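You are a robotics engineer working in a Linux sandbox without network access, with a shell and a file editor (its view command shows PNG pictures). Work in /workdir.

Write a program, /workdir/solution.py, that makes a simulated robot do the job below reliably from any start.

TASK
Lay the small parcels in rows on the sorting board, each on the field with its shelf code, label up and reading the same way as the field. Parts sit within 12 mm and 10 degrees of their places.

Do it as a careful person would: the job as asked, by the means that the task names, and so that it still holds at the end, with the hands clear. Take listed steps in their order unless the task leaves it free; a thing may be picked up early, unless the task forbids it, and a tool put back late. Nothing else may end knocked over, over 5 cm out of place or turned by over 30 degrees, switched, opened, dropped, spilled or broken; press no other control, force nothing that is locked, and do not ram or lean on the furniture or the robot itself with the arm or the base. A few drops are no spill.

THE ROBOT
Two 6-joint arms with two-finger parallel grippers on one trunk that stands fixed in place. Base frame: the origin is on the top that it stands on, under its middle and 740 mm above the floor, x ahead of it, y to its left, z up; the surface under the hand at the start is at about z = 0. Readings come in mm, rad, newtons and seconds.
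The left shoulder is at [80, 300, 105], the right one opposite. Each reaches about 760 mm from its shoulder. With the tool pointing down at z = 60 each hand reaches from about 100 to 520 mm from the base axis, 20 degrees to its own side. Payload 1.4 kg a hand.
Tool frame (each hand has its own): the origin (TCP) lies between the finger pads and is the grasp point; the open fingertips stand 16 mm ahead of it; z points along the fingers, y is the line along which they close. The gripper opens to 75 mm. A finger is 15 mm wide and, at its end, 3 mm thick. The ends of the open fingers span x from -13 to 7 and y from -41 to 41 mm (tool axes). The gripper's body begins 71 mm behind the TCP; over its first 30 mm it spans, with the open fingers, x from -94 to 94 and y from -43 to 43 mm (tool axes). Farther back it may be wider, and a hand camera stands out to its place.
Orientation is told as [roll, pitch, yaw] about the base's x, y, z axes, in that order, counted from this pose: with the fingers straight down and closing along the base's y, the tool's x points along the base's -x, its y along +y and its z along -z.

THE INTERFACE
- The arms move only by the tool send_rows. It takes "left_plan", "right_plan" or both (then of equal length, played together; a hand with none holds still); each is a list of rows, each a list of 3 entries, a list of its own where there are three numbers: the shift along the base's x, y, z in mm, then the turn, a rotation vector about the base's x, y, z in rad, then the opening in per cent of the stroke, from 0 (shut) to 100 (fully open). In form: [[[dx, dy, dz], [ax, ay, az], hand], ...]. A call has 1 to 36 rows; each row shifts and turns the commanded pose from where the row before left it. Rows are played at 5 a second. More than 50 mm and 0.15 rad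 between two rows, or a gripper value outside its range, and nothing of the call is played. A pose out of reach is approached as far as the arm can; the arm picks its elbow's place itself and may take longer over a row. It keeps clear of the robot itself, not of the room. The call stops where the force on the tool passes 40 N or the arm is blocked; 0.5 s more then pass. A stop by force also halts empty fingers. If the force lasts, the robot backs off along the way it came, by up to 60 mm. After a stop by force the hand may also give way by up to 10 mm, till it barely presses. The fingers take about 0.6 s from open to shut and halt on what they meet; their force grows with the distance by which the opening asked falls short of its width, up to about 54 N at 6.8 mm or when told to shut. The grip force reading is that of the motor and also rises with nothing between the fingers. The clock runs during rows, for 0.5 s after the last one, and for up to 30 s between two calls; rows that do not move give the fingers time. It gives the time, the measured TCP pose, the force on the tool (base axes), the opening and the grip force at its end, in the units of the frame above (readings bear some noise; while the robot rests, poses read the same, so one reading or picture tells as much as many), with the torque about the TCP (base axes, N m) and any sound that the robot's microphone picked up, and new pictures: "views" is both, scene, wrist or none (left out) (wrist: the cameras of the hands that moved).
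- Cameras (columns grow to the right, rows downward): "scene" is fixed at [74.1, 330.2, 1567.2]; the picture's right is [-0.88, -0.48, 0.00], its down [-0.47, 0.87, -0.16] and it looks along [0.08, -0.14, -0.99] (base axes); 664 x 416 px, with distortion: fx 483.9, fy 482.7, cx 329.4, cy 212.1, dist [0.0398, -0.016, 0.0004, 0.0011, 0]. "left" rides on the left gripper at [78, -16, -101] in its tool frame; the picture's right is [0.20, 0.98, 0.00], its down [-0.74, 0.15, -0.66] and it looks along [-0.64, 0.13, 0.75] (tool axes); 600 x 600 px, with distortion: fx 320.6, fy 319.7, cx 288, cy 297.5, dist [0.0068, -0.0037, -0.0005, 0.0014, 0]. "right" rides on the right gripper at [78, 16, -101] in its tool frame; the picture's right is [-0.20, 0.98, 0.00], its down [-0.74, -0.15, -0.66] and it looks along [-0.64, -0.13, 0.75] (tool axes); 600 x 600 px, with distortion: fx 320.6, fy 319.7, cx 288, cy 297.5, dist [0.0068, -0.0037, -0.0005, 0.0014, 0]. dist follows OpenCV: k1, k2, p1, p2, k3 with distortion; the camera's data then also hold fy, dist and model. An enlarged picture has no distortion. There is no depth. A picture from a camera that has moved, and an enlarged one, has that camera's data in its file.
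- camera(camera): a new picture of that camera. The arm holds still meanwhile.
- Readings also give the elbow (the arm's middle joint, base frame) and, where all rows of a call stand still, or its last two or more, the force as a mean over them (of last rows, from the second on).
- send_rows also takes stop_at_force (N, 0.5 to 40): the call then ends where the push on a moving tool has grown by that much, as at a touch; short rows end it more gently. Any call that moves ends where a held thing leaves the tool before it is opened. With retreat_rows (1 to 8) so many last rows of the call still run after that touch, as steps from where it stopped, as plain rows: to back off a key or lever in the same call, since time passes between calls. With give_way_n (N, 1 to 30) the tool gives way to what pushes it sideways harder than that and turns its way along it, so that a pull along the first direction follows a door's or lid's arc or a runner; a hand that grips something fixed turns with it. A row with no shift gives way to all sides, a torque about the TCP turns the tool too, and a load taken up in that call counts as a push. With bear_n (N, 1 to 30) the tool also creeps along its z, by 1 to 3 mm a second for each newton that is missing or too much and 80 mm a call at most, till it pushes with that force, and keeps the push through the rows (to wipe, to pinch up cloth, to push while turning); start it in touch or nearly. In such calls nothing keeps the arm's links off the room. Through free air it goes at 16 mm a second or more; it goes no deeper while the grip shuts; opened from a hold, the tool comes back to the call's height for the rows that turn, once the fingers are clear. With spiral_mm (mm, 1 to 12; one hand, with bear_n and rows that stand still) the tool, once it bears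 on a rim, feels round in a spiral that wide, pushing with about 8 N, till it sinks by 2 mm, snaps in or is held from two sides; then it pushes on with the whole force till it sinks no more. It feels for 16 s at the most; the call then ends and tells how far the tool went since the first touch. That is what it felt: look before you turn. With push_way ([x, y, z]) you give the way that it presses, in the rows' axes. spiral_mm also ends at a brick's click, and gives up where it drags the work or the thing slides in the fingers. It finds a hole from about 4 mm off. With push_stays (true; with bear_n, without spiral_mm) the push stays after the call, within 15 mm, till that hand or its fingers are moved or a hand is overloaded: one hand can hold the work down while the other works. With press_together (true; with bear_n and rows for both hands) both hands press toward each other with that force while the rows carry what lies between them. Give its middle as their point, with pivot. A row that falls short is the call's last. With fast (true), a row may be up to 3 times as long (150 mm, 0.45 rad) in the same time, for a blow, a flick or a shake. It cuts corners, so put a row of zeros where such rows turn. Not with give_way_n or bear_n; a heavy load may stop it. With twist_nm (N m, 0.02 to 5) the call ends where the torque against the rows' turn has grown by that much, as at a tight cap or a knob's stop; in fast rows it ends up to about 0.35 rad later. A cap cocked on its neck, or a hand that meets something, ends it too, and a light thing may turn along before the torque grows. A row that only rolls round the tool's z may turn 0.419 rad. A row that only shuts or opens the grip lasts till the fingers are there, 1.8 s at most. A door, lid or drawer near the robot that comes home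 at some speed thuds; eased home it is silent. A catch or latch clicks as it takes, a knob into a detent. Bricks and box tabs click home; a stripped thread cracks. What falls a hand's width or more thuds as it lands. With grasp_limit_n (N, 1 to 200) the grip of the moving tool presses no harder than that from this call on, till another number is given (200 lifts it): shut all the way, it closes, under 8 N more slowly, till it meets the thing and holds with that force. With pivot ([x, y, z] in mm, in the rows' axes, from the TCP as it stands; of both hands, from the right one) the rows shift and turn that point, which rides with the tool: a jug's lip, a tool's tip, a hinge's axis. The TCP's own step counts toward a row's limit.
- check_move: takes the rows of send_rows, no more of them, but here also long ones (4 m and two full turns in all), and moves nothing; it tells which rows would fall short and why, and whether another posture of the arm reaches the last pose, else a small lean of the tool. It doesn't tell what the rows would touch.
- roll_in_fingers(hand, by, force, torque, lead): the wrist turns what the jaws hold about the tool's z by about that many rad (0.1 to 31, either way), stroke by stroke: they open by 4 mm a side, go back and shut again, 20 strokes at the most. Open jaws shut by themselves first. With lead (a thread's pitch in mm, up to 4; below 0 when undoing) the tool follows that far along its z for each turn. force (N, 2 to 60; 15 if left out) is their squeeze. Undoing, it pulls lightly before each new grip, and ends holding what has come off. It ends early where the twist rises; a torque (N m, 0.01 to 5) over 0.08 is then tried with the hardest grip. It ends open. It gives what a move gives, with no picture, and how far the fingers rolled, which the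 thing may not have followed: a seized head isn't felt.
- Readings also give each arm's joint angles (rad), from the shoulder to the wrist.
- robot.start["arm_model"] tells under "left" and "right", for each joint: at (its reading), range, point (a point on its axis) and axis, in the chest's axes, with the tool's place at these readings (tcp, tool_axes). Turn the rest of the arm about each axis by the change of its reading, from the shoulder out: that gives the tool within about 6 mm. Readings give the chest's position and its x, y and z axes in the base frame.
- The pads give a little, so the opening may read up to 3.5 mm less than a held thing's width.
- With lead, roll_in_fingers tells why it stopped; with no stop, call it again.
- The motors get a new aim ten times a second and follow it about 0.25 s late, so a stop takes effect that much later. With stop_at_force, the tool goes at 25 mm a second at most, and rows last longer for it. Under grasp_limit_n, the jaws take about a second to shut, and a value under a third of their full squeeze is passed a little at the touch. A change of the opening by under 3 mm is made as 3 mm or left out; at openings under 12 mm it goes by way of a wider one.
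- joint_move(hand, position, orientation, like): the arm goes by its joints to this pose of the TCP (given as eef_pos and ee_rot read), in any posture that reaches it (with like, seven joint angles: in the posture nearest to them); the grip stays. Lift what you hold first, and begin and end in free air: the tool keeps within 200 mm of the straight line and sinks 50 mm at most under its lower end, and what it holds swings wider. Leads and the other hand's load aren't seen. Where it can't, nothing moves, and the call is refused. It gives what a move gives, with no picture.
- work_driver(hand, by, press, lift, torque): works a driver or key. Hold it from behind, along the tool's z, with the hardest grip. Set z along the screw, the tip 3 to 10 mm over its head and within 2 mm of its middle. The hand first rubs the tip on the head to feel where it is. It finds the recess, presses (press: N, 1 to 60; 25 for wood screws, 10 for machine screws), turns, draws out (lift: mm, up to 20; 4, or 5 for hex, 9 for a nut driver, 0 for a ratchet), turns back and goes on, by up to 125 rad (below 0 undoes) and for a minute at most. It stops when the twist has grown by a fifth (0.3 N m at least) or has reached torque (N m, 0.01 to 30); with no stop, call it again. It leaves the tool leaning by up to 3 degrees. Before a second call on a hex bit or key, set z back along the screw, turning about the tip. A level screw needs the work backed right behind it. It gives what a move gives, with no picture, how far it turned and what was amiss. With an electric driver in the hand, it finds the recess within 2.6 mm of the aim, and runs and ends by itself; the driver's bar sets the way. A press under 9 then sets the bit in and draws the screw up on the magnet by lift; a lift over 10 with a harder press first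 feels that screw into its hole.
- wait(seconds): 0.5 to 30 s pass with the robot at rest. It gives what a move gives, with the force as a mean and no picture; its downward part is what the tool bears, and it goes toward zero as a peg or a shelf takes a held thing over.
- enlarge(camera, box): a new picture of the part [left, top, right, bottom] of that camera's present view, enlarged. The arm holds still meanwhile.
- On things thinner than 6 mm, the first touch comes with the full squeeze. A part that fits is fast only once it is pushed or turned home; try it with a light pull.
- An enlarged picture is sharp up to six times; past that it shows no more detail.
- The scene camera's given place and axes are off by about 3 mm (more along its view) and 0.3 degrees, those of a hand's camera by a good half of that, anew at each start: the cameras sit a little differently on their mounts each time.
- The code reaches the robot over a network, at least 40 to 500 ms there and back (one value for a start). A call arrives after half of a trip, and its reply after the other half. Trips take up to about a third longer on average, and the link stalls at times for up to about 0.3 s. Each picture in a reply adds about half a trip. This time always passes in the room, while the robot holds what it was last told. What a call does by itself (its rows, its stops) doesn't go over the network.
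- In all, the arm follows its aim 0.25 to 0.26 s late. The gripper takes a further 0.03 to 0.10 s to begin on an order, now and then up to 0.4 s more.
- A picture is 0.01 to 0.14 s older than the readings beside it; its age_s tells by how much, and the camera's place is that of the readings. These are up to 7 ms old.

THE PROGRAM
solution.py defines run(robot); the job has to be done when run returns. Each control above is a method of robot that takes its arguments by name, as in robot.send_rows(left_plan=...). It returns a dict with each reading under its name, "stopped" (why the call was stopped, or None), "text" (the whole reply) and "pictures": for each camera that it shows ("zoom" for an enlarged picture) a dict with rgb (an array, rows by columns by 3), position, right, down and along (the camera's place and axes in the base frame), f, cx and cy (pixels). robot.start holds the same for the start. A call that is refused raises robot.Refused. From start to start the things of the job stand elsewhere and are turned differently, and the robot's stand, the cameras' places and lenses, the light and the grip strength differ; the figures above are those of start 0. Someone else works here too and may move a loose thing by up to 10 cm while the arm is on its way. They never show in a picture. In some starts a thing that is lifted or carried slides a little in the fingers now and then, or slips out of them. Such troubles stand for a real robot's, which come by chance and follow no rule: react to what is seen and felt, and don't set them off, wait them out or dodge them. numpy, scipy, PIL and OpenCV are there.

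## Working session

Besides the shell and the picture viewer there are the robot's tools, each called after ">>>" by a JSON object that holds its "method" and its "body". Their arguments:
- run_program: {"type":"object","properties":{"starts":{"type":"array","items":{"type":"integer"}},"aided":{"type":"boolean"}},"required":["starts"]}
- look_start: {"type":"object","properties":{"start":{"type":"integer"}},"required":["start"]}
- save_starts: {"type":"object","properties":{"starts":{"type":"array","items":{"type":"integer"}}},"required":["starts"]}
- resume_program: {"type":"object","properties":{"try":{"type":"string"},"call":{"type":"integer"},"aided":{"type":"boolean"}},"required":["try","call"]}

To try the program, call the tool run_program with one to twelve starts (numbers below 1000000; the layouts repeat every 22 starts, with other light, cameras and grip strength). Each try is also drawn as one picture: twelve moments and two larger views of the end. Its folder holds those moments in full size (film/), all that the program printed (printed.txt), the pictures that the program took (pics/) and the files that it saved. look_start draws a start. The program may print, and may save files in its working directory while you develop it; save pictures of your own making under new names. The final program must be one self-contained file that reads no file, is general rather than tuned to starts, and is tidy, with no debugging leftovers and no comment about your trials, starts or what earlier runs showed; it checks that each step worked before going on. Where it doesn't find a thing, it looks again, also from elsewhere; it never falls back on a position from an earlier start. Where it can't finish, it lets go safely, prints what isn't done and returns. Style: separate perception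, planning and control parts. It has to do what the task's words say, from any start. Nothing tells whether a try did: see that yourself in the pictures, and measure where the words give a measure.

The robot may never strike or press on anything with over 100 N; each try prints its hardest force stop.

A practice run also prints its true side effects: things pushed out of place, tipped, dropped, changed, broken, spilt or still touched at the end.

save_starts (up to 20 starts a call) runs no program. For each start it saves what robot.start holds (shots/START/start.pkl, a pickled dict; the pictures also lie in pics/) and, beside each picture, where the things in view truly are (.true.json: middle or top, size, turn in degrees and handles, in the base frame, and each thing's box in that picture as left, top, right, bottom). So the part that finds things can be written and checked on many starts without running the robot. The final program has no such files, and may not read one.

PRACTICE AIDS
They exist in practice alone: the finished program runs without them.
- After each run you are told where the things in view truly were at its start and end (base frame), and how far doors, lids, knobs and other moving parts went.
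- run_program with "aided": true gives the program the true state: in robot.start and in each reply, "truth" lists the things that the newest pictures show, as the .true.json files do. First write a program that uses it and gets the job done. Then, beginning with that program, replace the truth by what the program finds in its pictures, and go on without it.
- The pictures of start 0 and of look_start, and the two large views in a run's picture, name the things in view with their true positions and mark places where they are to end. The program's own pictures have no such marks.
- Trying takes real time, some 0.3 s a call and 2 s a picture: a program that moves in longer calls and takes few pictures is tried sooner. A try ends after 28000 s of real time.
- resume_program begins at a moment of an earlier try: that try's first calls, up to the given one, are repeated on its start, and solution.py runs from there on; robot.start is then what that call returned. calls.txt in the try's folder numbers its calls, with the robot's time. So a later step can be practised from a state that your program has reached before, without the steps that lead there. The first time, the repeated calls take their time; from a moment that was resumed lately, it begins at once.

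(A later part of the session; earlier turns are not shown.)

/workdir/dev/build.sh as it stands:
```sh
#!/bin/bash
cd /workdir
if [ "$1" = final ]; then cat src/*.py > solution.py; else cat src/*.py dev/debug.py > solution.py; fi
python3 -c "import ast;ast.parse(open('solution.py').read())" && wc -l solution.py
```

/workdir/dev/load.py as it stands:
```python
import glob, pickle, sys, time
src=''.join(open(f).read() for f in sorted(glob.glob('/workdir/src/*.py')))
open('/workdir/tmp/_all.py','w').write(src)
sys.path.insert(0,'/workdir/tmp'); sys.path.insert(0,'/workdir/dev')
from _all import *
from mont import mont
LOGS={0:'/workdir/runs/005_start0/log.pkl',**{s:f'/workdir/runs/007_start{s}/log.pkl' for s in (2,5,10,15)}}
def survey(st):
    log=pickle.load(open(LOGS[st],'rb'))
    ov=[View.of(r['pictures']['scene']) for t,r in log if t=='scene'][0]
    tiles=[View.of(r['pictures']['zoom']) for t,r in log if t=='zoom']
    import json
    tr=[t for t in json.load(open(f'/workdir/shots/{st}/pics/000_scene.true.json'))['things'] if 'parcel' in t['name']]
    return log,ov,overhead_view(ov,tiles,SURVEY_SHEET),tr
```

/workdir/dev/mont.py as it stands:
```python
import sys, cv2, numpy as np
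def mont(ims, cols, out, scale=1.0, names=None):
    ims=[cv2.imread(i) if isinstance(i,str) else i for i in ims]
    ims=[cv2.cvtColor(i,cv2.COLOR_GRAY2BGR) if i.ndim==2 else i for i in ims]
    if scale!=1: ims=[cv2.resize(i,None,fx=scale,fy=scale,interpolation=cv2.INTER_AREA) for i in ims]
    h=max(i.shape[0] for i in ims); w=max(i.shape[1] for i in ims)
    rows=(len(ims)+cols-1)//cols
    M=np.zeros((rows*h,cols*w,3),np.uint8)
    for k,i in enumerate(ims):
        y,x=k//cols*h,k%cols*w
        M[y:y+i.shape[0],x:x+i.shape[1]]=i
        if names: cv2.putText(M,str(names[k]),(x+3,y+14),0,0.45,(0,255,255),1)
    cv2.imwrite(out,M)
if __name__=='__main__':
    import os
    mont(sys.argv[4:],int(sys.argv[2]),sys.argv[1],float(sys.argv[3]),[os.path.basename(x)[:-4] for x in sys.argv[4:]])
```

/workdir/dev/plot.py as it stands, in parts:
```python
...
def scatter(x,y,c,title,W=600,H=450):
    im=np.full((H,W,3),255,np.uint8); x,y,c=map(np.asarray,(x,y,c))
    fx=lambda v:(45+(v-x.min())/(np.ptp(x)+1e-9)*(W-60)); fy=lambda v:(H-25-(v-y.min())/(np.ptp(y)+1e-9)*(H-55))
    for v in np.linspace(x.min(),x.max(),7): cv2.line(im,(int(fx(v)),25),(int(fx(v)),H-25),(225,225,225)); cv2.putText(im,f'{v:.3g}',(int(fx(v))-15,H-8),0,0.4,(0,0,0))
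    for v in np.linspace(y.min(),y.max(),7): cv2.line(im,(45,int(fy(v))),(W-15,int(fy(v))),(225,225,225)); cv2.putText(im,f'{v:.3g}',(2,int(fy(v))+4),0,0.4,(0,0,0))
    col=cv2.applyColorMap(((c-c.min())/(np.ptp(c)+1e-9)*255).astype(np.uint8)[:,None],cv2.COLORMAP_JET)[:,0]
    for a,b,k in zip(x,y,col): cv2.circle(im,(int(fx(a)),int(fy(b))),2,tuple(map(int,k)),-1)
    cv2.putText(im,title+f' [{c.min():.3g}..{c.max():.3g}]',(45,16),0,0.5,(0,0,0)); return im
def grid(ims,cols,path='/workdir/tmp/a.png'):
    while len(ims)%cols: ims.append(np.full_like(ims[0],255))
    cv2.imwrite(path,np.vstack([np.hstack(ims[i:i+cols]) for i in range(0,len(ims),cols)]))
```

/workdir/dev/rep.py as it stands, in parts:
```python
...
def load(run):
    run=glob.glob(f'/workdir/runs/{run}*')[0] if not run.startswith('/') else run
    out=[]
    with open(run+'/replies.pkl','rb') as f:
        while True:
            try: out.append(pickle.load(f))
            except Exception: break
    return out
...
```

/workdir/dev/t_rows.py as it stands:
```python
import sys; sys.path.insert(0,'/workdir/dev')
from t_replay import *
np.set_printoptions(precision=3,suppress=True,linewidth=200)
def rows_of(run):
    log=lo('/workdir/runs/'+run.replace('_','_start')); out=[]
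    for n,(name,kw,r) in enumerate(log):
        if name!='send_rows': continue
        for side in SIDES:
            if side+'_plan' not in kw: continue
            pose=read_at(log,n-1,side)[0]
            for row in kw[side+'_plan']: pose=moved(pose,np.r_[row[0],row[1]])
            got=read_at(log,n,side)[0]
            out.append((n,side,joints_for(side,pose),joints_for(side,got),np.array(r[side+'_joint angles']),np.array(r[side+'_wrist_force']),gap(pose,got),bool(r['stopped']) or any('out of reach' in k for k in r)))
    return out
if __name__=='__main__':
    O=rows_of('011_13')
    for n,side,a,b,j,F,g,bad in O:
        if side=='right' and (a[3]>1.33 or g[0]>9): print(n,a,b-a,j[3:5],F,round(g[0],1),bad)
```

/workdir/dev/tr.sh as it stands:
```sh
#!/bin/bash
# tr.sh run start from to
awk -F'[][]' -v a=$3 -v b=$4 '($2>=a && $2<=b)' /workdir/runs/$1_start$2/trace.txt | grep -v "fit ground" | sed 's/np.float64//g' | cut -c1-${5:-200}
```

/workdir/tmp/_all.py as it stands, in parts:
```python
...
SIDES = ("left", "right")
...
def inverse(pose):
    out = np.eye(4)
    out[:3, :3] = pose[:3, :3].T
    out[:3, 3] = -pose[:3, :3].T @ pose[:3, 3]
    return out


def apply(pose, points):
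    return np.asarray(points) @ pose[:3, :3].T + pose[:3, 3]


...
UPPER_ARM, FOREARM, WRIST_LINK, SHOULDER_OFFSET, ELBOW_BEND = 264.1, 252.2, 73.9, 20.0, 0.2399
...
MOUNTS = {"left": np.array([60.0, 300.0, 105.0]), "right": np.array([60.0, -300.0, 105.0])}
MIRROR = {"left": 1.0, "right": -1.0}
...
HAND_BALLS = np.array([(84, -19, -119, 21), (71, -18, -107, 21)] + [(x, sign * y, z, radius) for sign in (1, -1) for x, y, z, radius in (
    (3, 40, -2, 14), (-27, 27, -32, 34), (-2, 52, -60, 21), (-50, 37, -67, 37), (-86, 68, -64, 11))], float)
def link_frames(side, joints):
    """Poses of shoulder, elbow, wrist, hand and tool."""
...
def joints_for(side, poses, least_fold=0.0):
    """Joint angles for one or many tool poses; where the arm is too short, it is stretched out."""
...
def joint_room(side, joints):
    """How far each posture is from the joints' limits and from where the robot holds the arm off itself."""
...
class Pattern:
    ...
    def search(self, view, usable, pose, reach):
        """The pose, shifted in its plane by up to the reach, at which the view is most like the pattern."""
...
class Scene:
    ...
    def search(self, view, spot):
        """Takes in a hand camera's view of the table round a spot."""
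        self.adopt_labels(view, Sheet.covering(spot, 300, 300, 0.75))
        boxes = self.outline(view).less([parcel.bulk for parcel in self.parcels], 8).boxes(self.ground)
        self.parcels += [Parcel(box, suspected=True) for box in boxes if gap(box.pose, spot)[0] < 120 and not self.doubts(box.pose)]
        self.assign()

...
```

```bash
cd /workdir && dev/build.sh && cat > dev/t_guard6.py <<'EOF'
import sys,pickle,re,collections; sys.path.insert(0,'/workdir/dev')
from load import *
from plot import *
out=pickle.load(open('/workdir/runs/013_start17/probe.pkl','rb'))
bound=[];free=[];why=collections.Counter()
for side,qo,grip,poses,text in out:
    m=re.search(r"\(row (\d+): ([^;]*); short by ([\d.]+) mm and ([\d.]+)",text)
    if not m: free.append((side,qo,grip,poses[-1])); why['free']+=1; continue
    row=int(m[1]); why[m[2],row>5]+=1
    if ('other' in m[2] or 'body' in m[2]) and row>5:
        s=float(m[3]); a,b=poses[row-2],poses[row-1]
        p=b.copy(); p[:3,3]=b[:3,3]+(a[:3,3]-b[:3,3])*s/4
        bound.append((side,qo,grip,p,'other' in m[2]))
print(why)
R=[]
for side,qo,grip,p,oth in bound:
    o=[s for s in SIDES if s!=side][0]
    sh=link_frames(o,qo)[0]
    balls=apply(p,HAND_BALLS[:,:3]*(1,MIRROR[side],1))
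    loc=apply(inverse(sh),balls); loc[:,2]-=np.clip(loc[:,2],0,UPPER_ARM)
    arm=(np.linalg.norm(loc,axis=1)-41-HAND_BALLS[:,3])
    ax=np.linalg.norm(balls[:,:2]-MOUNTS[o][:2],axis=1)-HAND_BALLS[:,3]
    R.append((oth,grip,qo[1],joint_room(side,joints_for(side,p[None]))[0]*150+4,arm.min(),ax.min(),p[2,3],np.hypot(*(p[:2,3]-MOUNTS[o][:2])),arm.argmin()))
R=np.array(R)
np.set_printoptions(precision=1,suppress=True,linewidth=200)
for oth in (0,1):
  for sh in (0,1):
    for g in (0,75,100):
        k=(R[:,0]==oth)&((R[:,2]>0)==sh)&(R[:,1]==g)
        if k.any(): print('other' if oth else 'body','lean away' if sh else 'park',g,k.sum(),'model',np.percentile(R[k,3],[5,50,95]),'arm',np.percentile(R[k,4],[5,50,95]),'axis',np.percentile(R[k,5],[5,50,95]),'r',np.percentile(R[k,7],[5,50,95]))
k=R[:,0]==1
grid([scatter(R[k,6],R[k,4],(R[k,2]>0).astype(int),'z vs arm'),scatter(R[k,6],R[k,5],(R[k,2]>0).astype(int),'z vs axis'),scatter(R[k,8],R[k,4],(R[k,2]>0).astype(int),'ball vs arm')],3)
pickle.dump((bound,free),open('/workdir/tmp/guard2.pkl','wb'))
EOF
python3 dev/t_guard6.py; cat dev/plot.py | head -30
```

```text
2226 solution.py
Counter({'free': 128, ('the arm would meet the other arm', True): 125, ("the arm would meet the robot's body", True): 61, ("the arm would meet the robot's body", False): 3})
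body park 0 6 model [ 2.9  6.5 10.5] arm [ 8.1 54.9 70. ] axis [40.8 81.9 93.7] r [ 92.7 118.  131.2]
body park 75 8 model [ 2.4  5.2 10.2] arm [ 9.5 27.5 60.4] axis [38.2 57.2 88.7] r [ 88.  110.5 127. ]
body park 100 20 model [ 0.6  3.6 16.7] arm [-3.  29.7 77.5] axis [26.2 58.2 99.1] r [ 99.8 116.  122.2]
body lean away 0 10 model [-0.8  7.6 15.9] arm [16.7 53.5 81.6] axis [ 37.   72.1 101.9] r [ 92.7 114.5 123.2]
body lean away 75 8 model [-1.2  9.  14.1] arm [-2.6 59.5 80.7] axis [ 10.6  76.1 101.8] r [ 82.2 116.  126.6]
body lean away 100 9 model [ 0.6  2.1 17.6] arm [  5.   44.3 105.5] axis [ 17.3  56.9 118. ] r [ 87.2 113.  161.8]
other park 0 21 model [ 0.9 15.5 50.7] arm [-17.3   1.6  33.8] axis [21.9 34.1 69.6] r [ 81. 106. 152.]
other park 75 28 model [ 4.1 24.2 45.6] arm [-14.3  -1.4  37.2] axis [21.1 34.3 69. ] r [ 76.4 108.  138. ]
other park 100 42 model [ 6.3 18.3 51.7] arm [-17.3   0.9  28.6] axis [21.1 35.3 58.5] r [ 77.  103.5 145.9]
other lean away 0 6 model [ 4.9 27.6 34.7] arm [-7.4 -3.2  1.9] axis [-1.4 13.  25.2] r [ 75.   88.  106.2]
other lean away 75 10 model [ 7.9 20.  38.2] arm [-3.4 -0.3 12. ] axis [-0.6 16.8 33.7] r [ 74.9  95.5 119.5]
other lean away 100 18 model [ 2.  20.  36.4] arm [-6.4  2.  11.6] axis [ 4.6 20.2 25.1] r [ 73.   78.  112.9]
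import numpy as np, cv2
def scatter(x,y,c,title,W=600,H=450):
    im=np.full((H,W,3),255,np.uint8); x,y,c=map(np.asarray,(x,y,c))
    fx=lambda v:(45+(v-x.min())/(np.ptp(x)+1e-9)*(W-60)); fy=lambda v:(H-25-(v-y.min())/(np.ptp(y)+1e-9)*(H-55))
    for v in np.linspace(x.min(),x.max(),7): cv2.line(im,(int(fx(v)),25),(int(fx(v)),H-25),(225,225,225)); cv2.putText(im,f'{v:.3g}',(int(fx(v))-15,H-8),0,0.4,(0,0,0))
    for v in np.linspace(y.min(),y.max(),7): cv2.line(im,(45,int(fy(v))),(W-15,int(fy(v))),(225,225,225)); cv2.putText(im,f'{v:.3g}',(2,int(fy(v))+4),0,0.4,(0,0,0))
    col=cv2.applyColorMap(((c-c.min())/(np.ptp(c)+1e-9)*255).astype(np.uint8)[:,None],cv2.COLORMAP_JET)[:,0]
    for a,b,k in zip(x,y,col): cv2.circle(im,(int(fx(a)),int(fy(b))),2,tuple(map(int,k)),-1)
    cv2.putText(im,title+f' [{c.min():.3g}..{c.max():.3g}]',(45,16),0,0.5,(0,0,0)); return im
def grid(ims,cols,path='/workdir/tmp/a.png'):
    while len(ims)%cols: ims.append(np.full_like(ims[0],255))
    cv2.imwrite(path,np.vstack([np.hstack(ims[i:i+cols]) for i in range(0,len(ims),cols)]))
```

View /workdir/tmp/a.png

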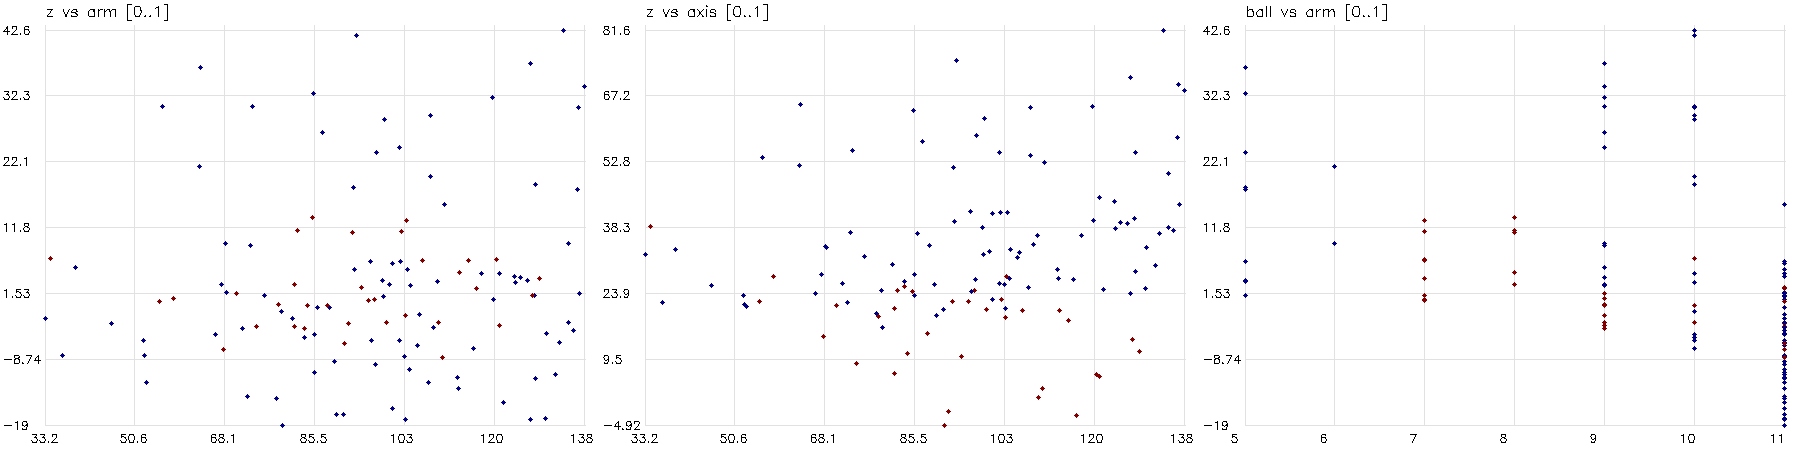

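```bash
cd /workdir && python3 - <<'EOF'
import sys; sys.path.insert(0,'dev')
from t_rows import *
for n,side,a,b,j,F,g,bad in rows_of('012_61'):
    if 229<n<236: print(n,side,'cmd',a,'got',b,'read',j,F,np.round(g,3),bad)
log=lo('/workdir/runs/012_start61')
print(log[234][1]); print(log[234][2]['text'][:1500])
EOF
```

```text
230 left cmd [ 0.909 -0.344  2.196  1.527 -0.12   0.849] got [ 0.903 -0.338  2.187  1.521 -0.116  0.847] read [-0.904 -0.339  0.     2.189  1.522  1.454  0.846] [-0.4  1.2  1.5] [3.134 0.013] False
232 left cmd [ 0.802 -0.067  2.185  1.535 -0.034  1.006] got [ 0.798 -0.067  2.194  1.53  -0.046  1.011] read [-0.798 -0.066  0.     2.194  1.531  1.525  1.011] [-4.4 -2.5 -2.4] [2.976 0.011] False
234 left cmd [ 0.816 -0.034  2.31   1.35  -0.039  0.986] got [ 0.799 -0.067  2.194  1.53  -0.047  1.012] read [-0.798 -0.068  0.     2.194  1.529  1.524  1.011] [-0.6 -0.1  0.1] [38.584  0.034] True
235 left cmd [ 0.912 -0.364  2.204  1.521 -0.148  0.844] got [ 0.912 -0.353  2.198  1.521 -0.132  0.844] read [-0.913 -0.353  0.     2.197  1.52   1.438  0.843] [4.2 2.2 1.8] [3.054 0.017] False
{'left_plan': [[[-1.5033516393770014, 2.8265238380298, 1.1220381423184023], [0.00827515353632908, 0.002779376783640218, -0.006602875487620662], 99.42321382310006], [[-0.106943202638206, 0.0008138197306461084, -5.64609468195061], [0.0015149678766877145, -0.004189240541767189, -9.370461140000656e-05], 99.42321382310006], [[-0.106943202638206, 0.0008138197306461084, -5.64609468195061], [0.0015149678766877145, -0.004189240541767189, -9.370461140000656e-05], 99.42321382310006], [[-0.106943202638206, 0.0008138197306461084, -5.64609468195061], [0.0015149678766877145, -0.004189240541767189, -9.370461140000656e-05], 99.42321382310006], [[-0.106943202638206, 0.0008138197306461084, -5.64609468195061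], [0.0015149678766877145, -0.004189240541767189, -9.370461140000656e-05], 99.42321382310006], [[-0.106943202638206, 0.0008138197306461084, -5.64609468195061], [0.0015149678766877145, -0.004189240541767189, -9.370461140000656e-05], 99.42321382310006], [[-0.106943202638206, 0.0008138197306461084, -5.64609468195061], [0.0015149678766877145, -0.004189240541767189, -9.370461140000656e-05], 99.42321382310006], [[-0.106943202638206, 0.0008138197306461084, -5.64609468195061], [0.0015149678766877145, -0.004189240541767189, -9.370461140000656e-05], 99.42321382310006], [[0, 0, 0], [0, 0, 0], 99.42321382310006]], 'stop_at_force': 18.0}
time_s: 536.4
left_eef_pos: [164.9, 343.1, 94.2]
left_ee_rot: [0.428, 0.301, 1.889]
left_wrist_force: [-0.6, -0.1, 0.1]
left_torque: [0.0, -0.02, 0.01]
left_gripper_width: 74.7
left_grip_force: 0.1
left_joint angles: [-0.798, -0.068, 0.0, 2.194, 1.529, 1.524, 1.011]
left_elbow: [61.9, 302.1, 368.1]
left hand out of reach, approached as far as the arm can: row 1 (row 1: joint 4 at its end (1 is at the shoulder); short by 4.0 mm and 0.017 rad)
right_eef_pos: [-43.0, -519.7, 171.8]
right_ee_rot: [0.007, -0.245, -1.995]
right_wrist_force: [0.2, -2.0, 0.8]
right_torque: [-0.05, 0.0, 0.01]
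right_gripper_width: 74.4
right_grip_force: 0.1
right_joint angles: [-2.014, -0.152, 0.0, 1.765, 1.285, 1.559, -0.019]
right_elbow: [69.1, -281.9, 365.9]
left joints allow a turn about the tool's z of: [2.443, 0.0]
chest position: [0.1, 0.1, 104.9]
chest axes: [[1.0, 0.0, 0.0], [0.0, 1.0, 0.0], [0.0, 0.0, 1.0]]
```

```bash
cd /workdir && dev/tr.sh 012 39 35 46 230; echo; dev/tr.sh 012 39 125 136 230;  dev/tr.sh 012 39 150 150 230 | grep 8-2; echo; dev/tr.sh 012 61 265 293 200 | grep -v "^\[2[0-9]*\]     [0-9Nf]"
```

```text
[35]    located r (426.4,-333.4,121.0 y134.1 t0.9) miss [3.1 7.4 1.5] [ 0.6 -0.4  0.2]
[35]      outline [-1.3 -0.5  0.7] [ 0.   0.  -0.2] [ 37.8 101.4  51.6] support [0.72 0.99]
[35]   print share 0.0
[35]   examine None -> ('(413.6,-420.7,51.6 y82.4 t0.0)', [37.8, 101.4, 51.6], False) true 8-4 [407.0, -424.0, 27.0] y-88.0 t90
[35]   print share 0.17014993184915947
[35] MOVE None tip right tip from (413.6,-420.7,51.6 y82.4 t0.0) to (380.0,-184.6,47.1 y90.0 t60.2) grasp (0.0,0.0,-13.0 y0.0 t0.0) cost 5.8 real 153
[36]    rows r 16 t=80.8 F [-3.1, 1.4, -0.1] w 75.0 0.0  
[36]    -> (413.6,-420.7,114.0 y0.0 t0.0) err [3.4 2.1 0.3] [-0.6 -0.  -0.5]
[37]    located r (415.6,-417.5,113.6 y18.3 t0.3) miss [-1.5  1.1 -0.7] [0.6 0.3 0.1]
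[37]      outline [ 1.7  0.5 -0.1] [0.  0.  0.7] [ 37.1 101.8  51.6] support [0.77 1.  ]
[37]   print share 0.0
[37]   examine None -> ('(415.3,-420.2,51.6 y83.2 t0.0)', [37.1, 101.8, 51.6], False) true 8-4 [407.0, -424.0, 27.0] y-88.0 t90
[38]    rows r 4 t=83.3 F [1.9, -0.6, 0.9] w 57.0 0.0  
[38]    -> (415.3,-420.2,78.6 y0.0 t0.0) err [-0.1 -0.3 -0.9] [0.1 0.4 0.1]
[38]    sight (415.3,-420.2,51.6 y83.2 t0.0) true 8-4 [407.0, -424.0, 27.0] y-88.0 t90
[39]    rows r 9 t=86.0 F [0.5, -0.1, 1.3] w 57.0 0.1  
[39]    -> (415.3,-420.2,38.6 y0.0 t0.0) err [-0.4 -1.7  2.4] [-0.2 -0.6  0.1]
[39]    sight (415.3,-420.2,51.6 y83.2 t0.0) true 8-4 [407.0, -424.0, 27.0] y-88.0 t90
[40]    rows r 1 t=87.8 F [5.9, -0.5, 1.8] w 35.6 26.3  
[40]   held (-0.7,0.0,-11.3 y90.0 t0.4) [ 36.1 101.8  51.6] tip to (380.0,-184.7,46.8 y90.0 t60.2)
[41]    rows r 15 t=91.5 F [3.0, -2.3, -1.1] w 35.6 26.2  
[41]    -> (379.4,-174.9,121.1 y179.3 t60.2) err [-1.8 -3.  -5.6] [-1.1  0.5  0.2]
[42]    NOT LOCATED
[43]    rows r 3 t=94.0 F [0.0, -1.1, -0.4] w 35.6 26.3  
[43]    -> (379.4,-174.9,80.7 y179.3 t60.2) err [0.8 0.  3.3] [-0.1 -0.7  0.3]
[44]    rows r 9 t=97.7 F [0.7, 0.4, 0.0] w 0.0 0.0 stopped in row 9 (right hand): the held thing left the tool; the commanded pose is now the measured one 
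[44]    -> (379.4,-174.9,40.7 y179.3 t60.2) err [1.9 5.3 9.2] [ 3.   0.6 -1. ]
[45]    rows r 3 t=99.0 F [-0.7, -0.6, 1.2] w 0.0 0.0  
[45]    -> (379.4,-174.9,40.7 y179.3 t60.2) err [0.6 0.1 2.2] [ 0.4 -0.3  0.1]
[45] SETBACK a parcel can't be set down
[46]    rows r 1 t=100.1 F [0.0, -0.5, -0.4] w 20.0 0.2  

[125]    located r (384.0,-341.1,114.4 y4.3 t4.0) miss [ 0.7 -1.  -0.5] [-0.   0.3 -0.1]
[125]      fit label ag 0.96 area 1.00 [-0.3 -0.6  0.2] [ 0.2 -0.  -0. ]
[125]   examine 11-1 -> ('(383.3,-343.9,36.8 y89.7 t0.0)', [48.0, 99.1, 31.8], [(27, '11-1'), (24, '11-4')]) true 11-1 [375.0, -347.0, 22.0] y90.0 t0
[125] MOVE 8-2 place right place from (190.8,-625.4,42.0 y-47.2 t0.0) to (244.5,-273.3,47.0 y89.9 t0.0) grasp (0.0,0.0,-13.0 y-90.0 t10.0) cost 4.6 real 433
[126]    rows r 26 t=264.4 F [1.3, -1.2, 1.8] w 74.5 0.0  
[126]    -> (190.8,-625.4,121.0 y-137.2 t10.0) err [ 1.4 -1.7 -0. ] [-0.2  0.1  0.4]
[127]    located r (194.7,-629.7,118.8 y-133.6 t9.7) miss [ 2.5 -2.5 -2.2] [0.2 0.3 0.2]
[127]      fit label ag 0.93 area 1.00 [ 2.5 -0.5  0.8] [ 1.6 -0.3 -0.2]
[127]   examine 8-2 -> ('(193.3,-625.9,42.8 y-47.4 t0.0)', [49.2, 106.3, 42.8], [(38, '8-2'), (36, '11-2')]) true 8-2 [183.0, -631.0, 21.0] y-47.0 t0
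[128]    rows r 5 t=266.8 F [-0.1, -2.2, 0.7] w 69.4 0.1  
[128]    -> (193.3,-625.9,69.8 y-137.4 t10.0) err [-0.7  1.7  1.3] [ 0.4  0.2 -0.3]
[129]      fit label ag 0.96 area 1.00 [ 0.8  0.  -1.1] [ 1.2  0.2 -0. ]
[129]    sight (194.1,-625.8,41.7 y-47.4 t0.0) true 8-2 [183.0, -631.0, 21.0] y-47.0 t0
[130]    rows r 9 t=269.7 F [0.1, -0.3, 0.5] w 69.4 0.1  
[130]    -> (194.1,-625.8,28.7 y-137.4 t10.0) err [-1.6 -2.5  2.7] [-0.5  0.  -0.3]
[131]    rows r 2 t=270.7 F [-0.4, -0.4, 1.4] w 69.4 0.0  
[131]    -> (194.1,-625.8,28.7 y-137.4 t10.0) err [-0.3 -0.5 -1.6] [-0.1 -0.  -0.1]
[132]      fit label ag 0.95 area 0.99 [ 0.5  0.2 -0.1] [ 0.6 -0.   0.3]
[132]    sight (194.6,-625.6,41.7 y-47.1 t0.0) true 8-2 [183.0, -631.0, 21.0] y-47.0 t0
[133]    rows r 1 t=272.7 F [0.4, 0.5, -0.4] w 49.6 31.2  
[133]   held (3.8,0.0,-15.5 y90.0 t10.3) [ 50.1 106.3  41.7] place to (244.5,-273.3,47.8 y89.9 t0.0)
[134]    rows r 34 t=280.1 F [2.0, -0.9, 0.4] w 49.6 31.2  
[134]    -> (245.5,-273.3,108.8 y-0.1 t10.3) err [ 4.5  0.7 -1.8] [ 0.1  0.1 -0.2]
[135]    located r (251.6,-272.4,106.8 y-0.2 t10.0) miss [ 1.6  0.2 -0.2] [-0.1 -0.3 -0. ]
[135]      fit label ag 0.88 area 0.87 [-0.9 -1.5 -0.5] [-0.7  0.4 -0.1]
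[136]    rows r 4 t=283.2 F [1.9, -1.3, 0.5] w 17.2 0.1 stopped in row 4 (right hand): the held thing left the tool; the commanded pose is now the measured one 
[136]    -> (246.5,-271.6,72.0 y-8.5 t9.9) err [-1.5  0.4  2.9] [-0.2  0.   0.1]
[136] SETBACK the right arm didn't get through (stopped in row 4 (right hand): the held thing left the tool; the commanded pose is now the measured one)
[150]     8-2 (239.0,-277.8,46.7 y91.4 t0.0) [ 50.1 106.3  41.7] guess   true 8-2 [231.0, -281.0, 26.0] y91.0 t0

[265]    NOT LOCATED
[265]      fit label ag 0.96 area 1.00 [ 4.2 -5.3  0.9] [-0.3 -0.1  2.2]
[265]   examine 8-3 -> ('(242.6,100.0,54.8 y92.1 t0.0)', [49.3, 87.4, 54.8], [(32, '8-3'), (26, '8-4')]) true 8-3 [243.0, 96.0, 27.0] y92.0 t0
[265] MOVE 8-3 place right place from (242.6,100.0,54.8 y92.1 t0.0) to (231.9,-201.4,59.8 y89.8 t0.0) grasp (0.0,0.0,-13.0 y0.0 t0.0) cost 4.6 real 904
[266]    rows r 9 t=597.6 F [-3.6, -3.9, -1.7] w 74.7 0.1  
[266]    -> (242.6,100.0,116.7 y128.8 t4.0) err [-0.4  1.6  7.3] [ 0.4 -1.  -0.3]
[267]    located r (241.4,102.5,124.3 y109.2 t5.0) miss [-0.8  0.9  0.3] [ 0.1 -0.1  0.1]
[267]      fit label ag 0.97 area 1.00 [-3.3  0.4 -0.9] [-0.4  0.3 -0. ]
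[267]   examine 8-3 -> ('(239.3,100.4,53.9 y92.1 t0.0)', [49.3, 87.4, 53.9], [(32, '8-3'), (26, '8-4')]) true 8-3 [243.0, 96.0, 27.0] y92.0 t0
[268]    rows r 5 t=600.5 F [0.3, 0.4, 1.1] w 68.8 0.1  
[268]    -> (239.3,100.4,80.9 y0.0 t0.0) err [-0.8 -0.7  2.1] [0.4 0.3 0.1]
[269]      fit label ag 0.96 area 1.00 [ 0.3  0.2 -0.2] [-0.3  0.2 -0. ]
[269]    sight (239.7,100.5,53.7 y92.1 t0.0) true 8-3 [243.0, 96.0, 27.0] y92.0 t0
[270]    rows r 9 t=603.8 F [1.0, 1.9, 1.0] w 68.8 0.1  
[270]    -> (239.7,100.5,40.7 y0.0 t0.0) err [ 1.1 -0.  -2.8] [-0.2  0.5  0.1]
[271]      fit label ag 0.90 area 1.00 [-0.   0.8  0.3] [-0.1  0.1  0.2]
[271]    sight (239.6,101.3,54.0 y92.2 t0.0) true 8-3 [243.0, 96.0, 27.0] y92.0 t0
[272]    rows r 1 t=606.7 F [0.1, 0.1, -1.2] w 45.5 26.5  
[272]   held (1.7,0.0,-17.9 y90.0 t0.4) [46.  87.4 54. ] place to (231.9,-201.4,58.9 y89.8 t0.0)
[273]    rows r 16 t=610.8 F [1.1, 1.3, -1.4] w 45.5 26.5  
[273]    -> (233.4,-201.4,114.1 y-0.2 t0.4) err [ 1.6  2.1 -0.7] [-0.2  0.3 -0.1]
[274]    NOT LOCATED
[274]      fit label ag 0.83 area 0.78 [-0.3 -3.3  0.3] [-0.2  0.2 -0.8]
[275]    rows r 4 t=614.1 F [-0.1, 0.8, 0.0] w 45.5 26.6  
[275]    -> (233.7,-198.1,80.2 y-91.0 t0.2) err [ 0.5 -2.   1.8] [ 0.1 -0.5  0. ]
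[276]    rows r 8 t=616.8 F [5.0, 1.4, 4.4] w 45.5 26.7  
[276]    -> (233.7,-198.1,40.2 y-91.0 t0.2) err [ 0.1 -0.6  0.9] [ 0.  -0.1  0. ]
[277]    rows r 1 t=618.0 F [1.1, -0.5, 1.4] w 55.5 0.0  
[278]    rows r 5 t=619.8 F [0.8, -0.6, -0.9] w 55.5 0.1  
[278]    -> (232.4,-198.9,117.1 y-33.4 t0.2) err [-2.2 -1.  -2.1] [-0.1  0.3  0. ]
[279]    NOT LOCATED
[279]      fit label ag 0.95 area 1.00 [-1.4 -0.3  0.6] [-0.7  0.8  0.3]
[279]   examine 8-3 -> ('(230.6,-202.3,59.5 y90.2 t0.0)', [46.0, 87.4, 54.5], [(32, '8-3'), (26, '8-4')]) true 8-3 [235.0, -206.0, 32.0] y90.0 t0
[279] INSPECT 8-5 (393.7,227.9,42.0 y8.6 t0.0) top 
[280]    rows r 2 t=623.9 F [0.1, -0.3, -1.5] w 55.5 0.0  
[280]    -> (230.1,-199.9,117.6 y2.9 t0.5) err [1.9 0.9 1.2] [ 0.1 -0.4 -0. ]
[281]    rows r 28 t=630.4 F [2.0, 0.6, -2.1] w 74.7 0.0  
[282]    rows l 36 t=638.4 F [-6.7, -0.3, -3.7] w 74.7 0.0  
[283]    rows l 9 t=640.9 F [-2.1, 1.6, -0.1] w 74.7 0.1  
[283]    -> (393.7,227.9,117.5 y0.0 t0.0) err [-2. -3.  1.] [-0.4 -0.1  0. ]
[284]    located l (390.1,224.7,120.2 y73.6 t0.5) miss [-1.7 -0.2  1.7] [ 0.3 -0.4  0.3]
[284]      fit label ag 0.97 area 1.00 [-0.3 -2.7  4.5] [ 0.6 -0.2  0.1]
[284]   examine 8-5 -> ('(393.3,225.5,47.2 y8.7 t0.0)', [46.9, 114.8, 47.2], [(39, '8-5'), (34, '8-6')]) true 8-5 [397.0, 222.0, 23.0] y9.0 t0
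[284] INSPECT 11-3 (413.4,-660.5,42.0 y40.9 t0.0) top 
[285]    rows l 28 t=649.1 F [0.9, -3.6, -2.6] w 74.7 0.1  
[286]    rows r 18 t=653.6 F [1.6, -1.4, 2.2] w 74.7 0.1  
[286]    -> (413.4,-660.5,120.1 y-42.1 t26.1) err [-0.   0.   4.3] [-0.3 -0.2  0. ]
[287]    NOT LOCATED
[287]      fit label ag 0.97 area 1.00 [-1.3  0.7 -3.2] [ 0.4  0.8 -0.1]
[287]   examine 11-3 -> ('(412.3,-660.1,38.4 y40.8 t0.0)', [44.4, 104.5, 38.4], [(32, '11-3'), (28, '11-1')]) true 11-3 [419.0, -665.0, 19.0] y41.0 t0
[287] INSPECT 11-5 (368.7,358.3,42.0 y-110.5 t0.0) top 
[288]    rows r 15 t=659.9 F [-0.3, -3.9, 3.0] w 74.7 0.0  
[289]    rows l 19 t=664.5 F [-0.7, 0.5, 0.1] w 74.7 0.0  
[289]    -> (368.7,358.3,117.5 y0.0 t0.0) err [-4.2 -3.8  1.2] [-0.3 -0.2  0.4]
[290]    located l (363.2,355.3,119.3 y-93.7 t0.8) miss [-1.2  0.8  0.6] [-0.4 -0.2 -0. ]
[290]      fit label ag 0.95 area 1.00 [-2.3  6.8 -8.4] [-0.5 -0.5 -0. ]
[290]   examine 11-5 -> ('(367.1,365.1,32.0 y-110.5 t0.0)', [52.2, 97.6, 32.0], [(32, '11-5'), (27, '11-6')]) true 11-5 [370.0, 361.0, 16.0] y-110.0 t0
[290] INSPECT 11-4 (142.3,-425.3,42.0 y-152.7 t0.0) top 
[291]    rows l 23 t=671.8 F [-0.1, 5.3, 3.0] w 74.7 0.0  
[292]    rows r 10 t=674.6 F [-0.1, -1.6, 1.7] w 74.7 0.0  
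[292]    -> (142.3,-425.3,117.5 y0.0 t0.0) err [ 0.4 -0.5 -1.2] [-0.2 -0.2 -0.4]
[293]    located r (142.9,-426.0,115.5 y-17.7 t0.6) miss [ 0.2 -0.2 -0.9] [-0.3 -0.2 -0.1]
[293]      fit label ag 0.97 area 1.00 [ 1.7 -0.8  4.2] [ 0.2  1.4 -0.3]
[293]   examine 11-4 -> ('(144.0,-425.8,47.0 y-153.0 t0.0)', [49.7, 84.8, 47.0], [(35, '11-4'), (31, '11-1')]) true 11-4 [149.0, -429.0, 24.0] y-153.0 t0
[293] MOVE 11-2 clear right clear from (305.4,-97.1,50.3 y144.2 t0.0) to (240.0,105.0,45.3 y90.0 t0.0) grasp (0.0,0.0,-13.0 y0.0 t0.0) cost 5.3 real 1020
```

```bash
cd /workdir && python3 - <<'EOF'
import sys,pickle,re,glob; sys.path.insert(0,'dev')
from t_rows import *
out=pickle.load(open('/workdir/runs/010_start0/probe.pkl','rb'))
R=[]
for side,poses,text in out:
    m=re.search(r"\(row (\d+): joint (\d) at its end[^;]*; short by ([\d.]+) mm and ([\d.]+)",text)
    if m:
        q=joints_for(side,poses[int(m[1])-1]); R.append((int(m[2]),q[int(m[2])-1],float(m[4]),float(m[3])))
for r in sorted(R)[:25]: print(np.round(r,3))
print(pickle.load(open('shots/0/start.pkl','rb'))['arm_model']['left'])
A=[]
for run in ['012_61','012_39','012_83','012_25','012_30','012_35']:
    for n,side,a,b,j,F,g,bad in rows_of(run):
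        if a[3]>1.49: A.append((a[3],b[3],bad))
A=np.array(A)
for lo_,hi in ((1.49,1.5),(1.5,1.51),(1.51,1.52),(1.52,1.53),(1.53,1.54)):
    k=(A[:,0]>=lo_)&(A[:,0]<hi)
    if k.any(): print(lo_,k.sum(),np.percentile(A[k,1]-A[k,0],[0,25,50,75,100]),A[k,2].sum())
EOF
grep -h "joint 4 at its end" runs/011_*/trace.txt runs/012_*/trace.txt | cut -c1-260 | head
```

```text
[ 4.     1.543  0.017 12.   ]
[ 4.     1.548  0.035 12.   ]
[4.    1.548 0.07  9.   ]
[ 4.     1.549  0.052 12.   ]
[ 4.     1.549  0.052 11.   ]
[ 4.    1.55  0.07 10.  ]
[ 4.     1.552  0.017 11.   ]
[ 4.     1.553  0.07  21.   ]
[ 4.     1.553  0.035 22.   ]
[ 4.     1.553  0.087 25.   ]
[ 4.     1.553  0.017 12.   ]
[ 4.     1.554  0.105 10.   ]
[ 4.     1.554  0.07  11.   ]
[ 4.     1.554  0.07  12.   ]
[4.    1.554 0.07  4.   ]
[4.    1.555 0.087 9.   ]
[ 4.     1.555  0.    13.   ]
[ 4.     1.556  0.14  33.   ]
[ 4.     1.556  0.122 26.   ]
[4.    1.558 0.122 8.   ]
[ 4.     1.558  0.052 20.   ]
[ 4.     1.558  0.105 21.   ]
[ 4.     1.559  0.175 31.   ]
[ 4.     1.559  0.157 19.   ]
[ 4.     1.559  0.401 62.   ]
{'at': [0.00663, 0.43843, 0.0, 1.34408, 1.37375, 1.56608, 0.00646], 'range': [[-2.58309, 3.01942], [-1.53589, 2.05949], [0.0, 0.0], [0.03491, 3.05433], [-1.53589, 1.53589], [0.03491, 3.10669], [-2.05949, 2.05949]], 'point': [[60.0, 300.0, -40.9], [80.0, 299.8, 0.0], [80.0, 299.8, 0.0], [192.1, 299.1, 239.1], [444.2, 297.4, 246.2], [482.6, 297.2, 171.7], [442.6, 297.3, 136.9]], 'axis': [[0.0, 0.0, -1.0], [0.0066, 1.0, 0.0], [0.0, 0.0, 0.0], [0.0066, 1.0, 0.0], [0.0066, 1.0, 0.0], [0.9999, -0.0066, -0.0147], [0.0147, 0.0046, 0.9999]], 'slides': [False, False, False, False, False, False, False], 'tcp': [396.7, 296.7, 6.6], 'tool_axes': [[-0.9999, 0.0002, 0.0147], [0.0001, 1.0, -0.0046], [-0.0147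, -0.0046, -0.9999]]}
1.49 10 [-0.019 -0.008 -0.003  0.002  0.046] 0.0
1.5 2 [-0.002 -0.001  0.     0.001  0.002] 0.0
1.51 1 [-0.005 -0.005 -0.005 -0.005 -0.005] 0.0
1.52 2 [-0.006 -0.005 -0.003 -0.002 -0.   ] 0.0
1.53 1 [-0.005 -0.005 -0.005 -0.005 -0.005] 0.0
[68]    rows r 16 t=142.0 F [0.4, -0.7, -0.8] w 74.8 0.1  {'right hand out of reach, approached as far as the arm can': 'row 7 (row 7: joint 4 at its end (1 is at the shoulder); short by 12.0 mm and 0.052 rad)'}
[235]    rows r 4 t=459.3 F [2.5, 2.9, -2.4] w 46.5 26.9  {'right hand out of reach, approached as far as the arm can': 'row 2 (row 2: joint 4 at its end (1 is at the shoulder); short by 6.0 mm and 0.052 rad)'}
[236]    rows r 25 t=460.3 F [-3.8, -4.3, -7.3] w 46.5 26.3  {'right hand out of reach, approached as far as the arm can': 'row 1 (row 1: joint 4 at its end (1 is at the shoulder); short by 10.0 mm and 0.017 rad)'}
[234]    rows l 9 t=536.4 F [-0.6, -0.1, 0.1] w 74.7 0.1  {'left hand out of reach, approached as far as the arm can': 'row 1 (row 1: joint 4 at its end (1 is at the shoulder); short by 4.0 mm and 0.017 rad)'}
```

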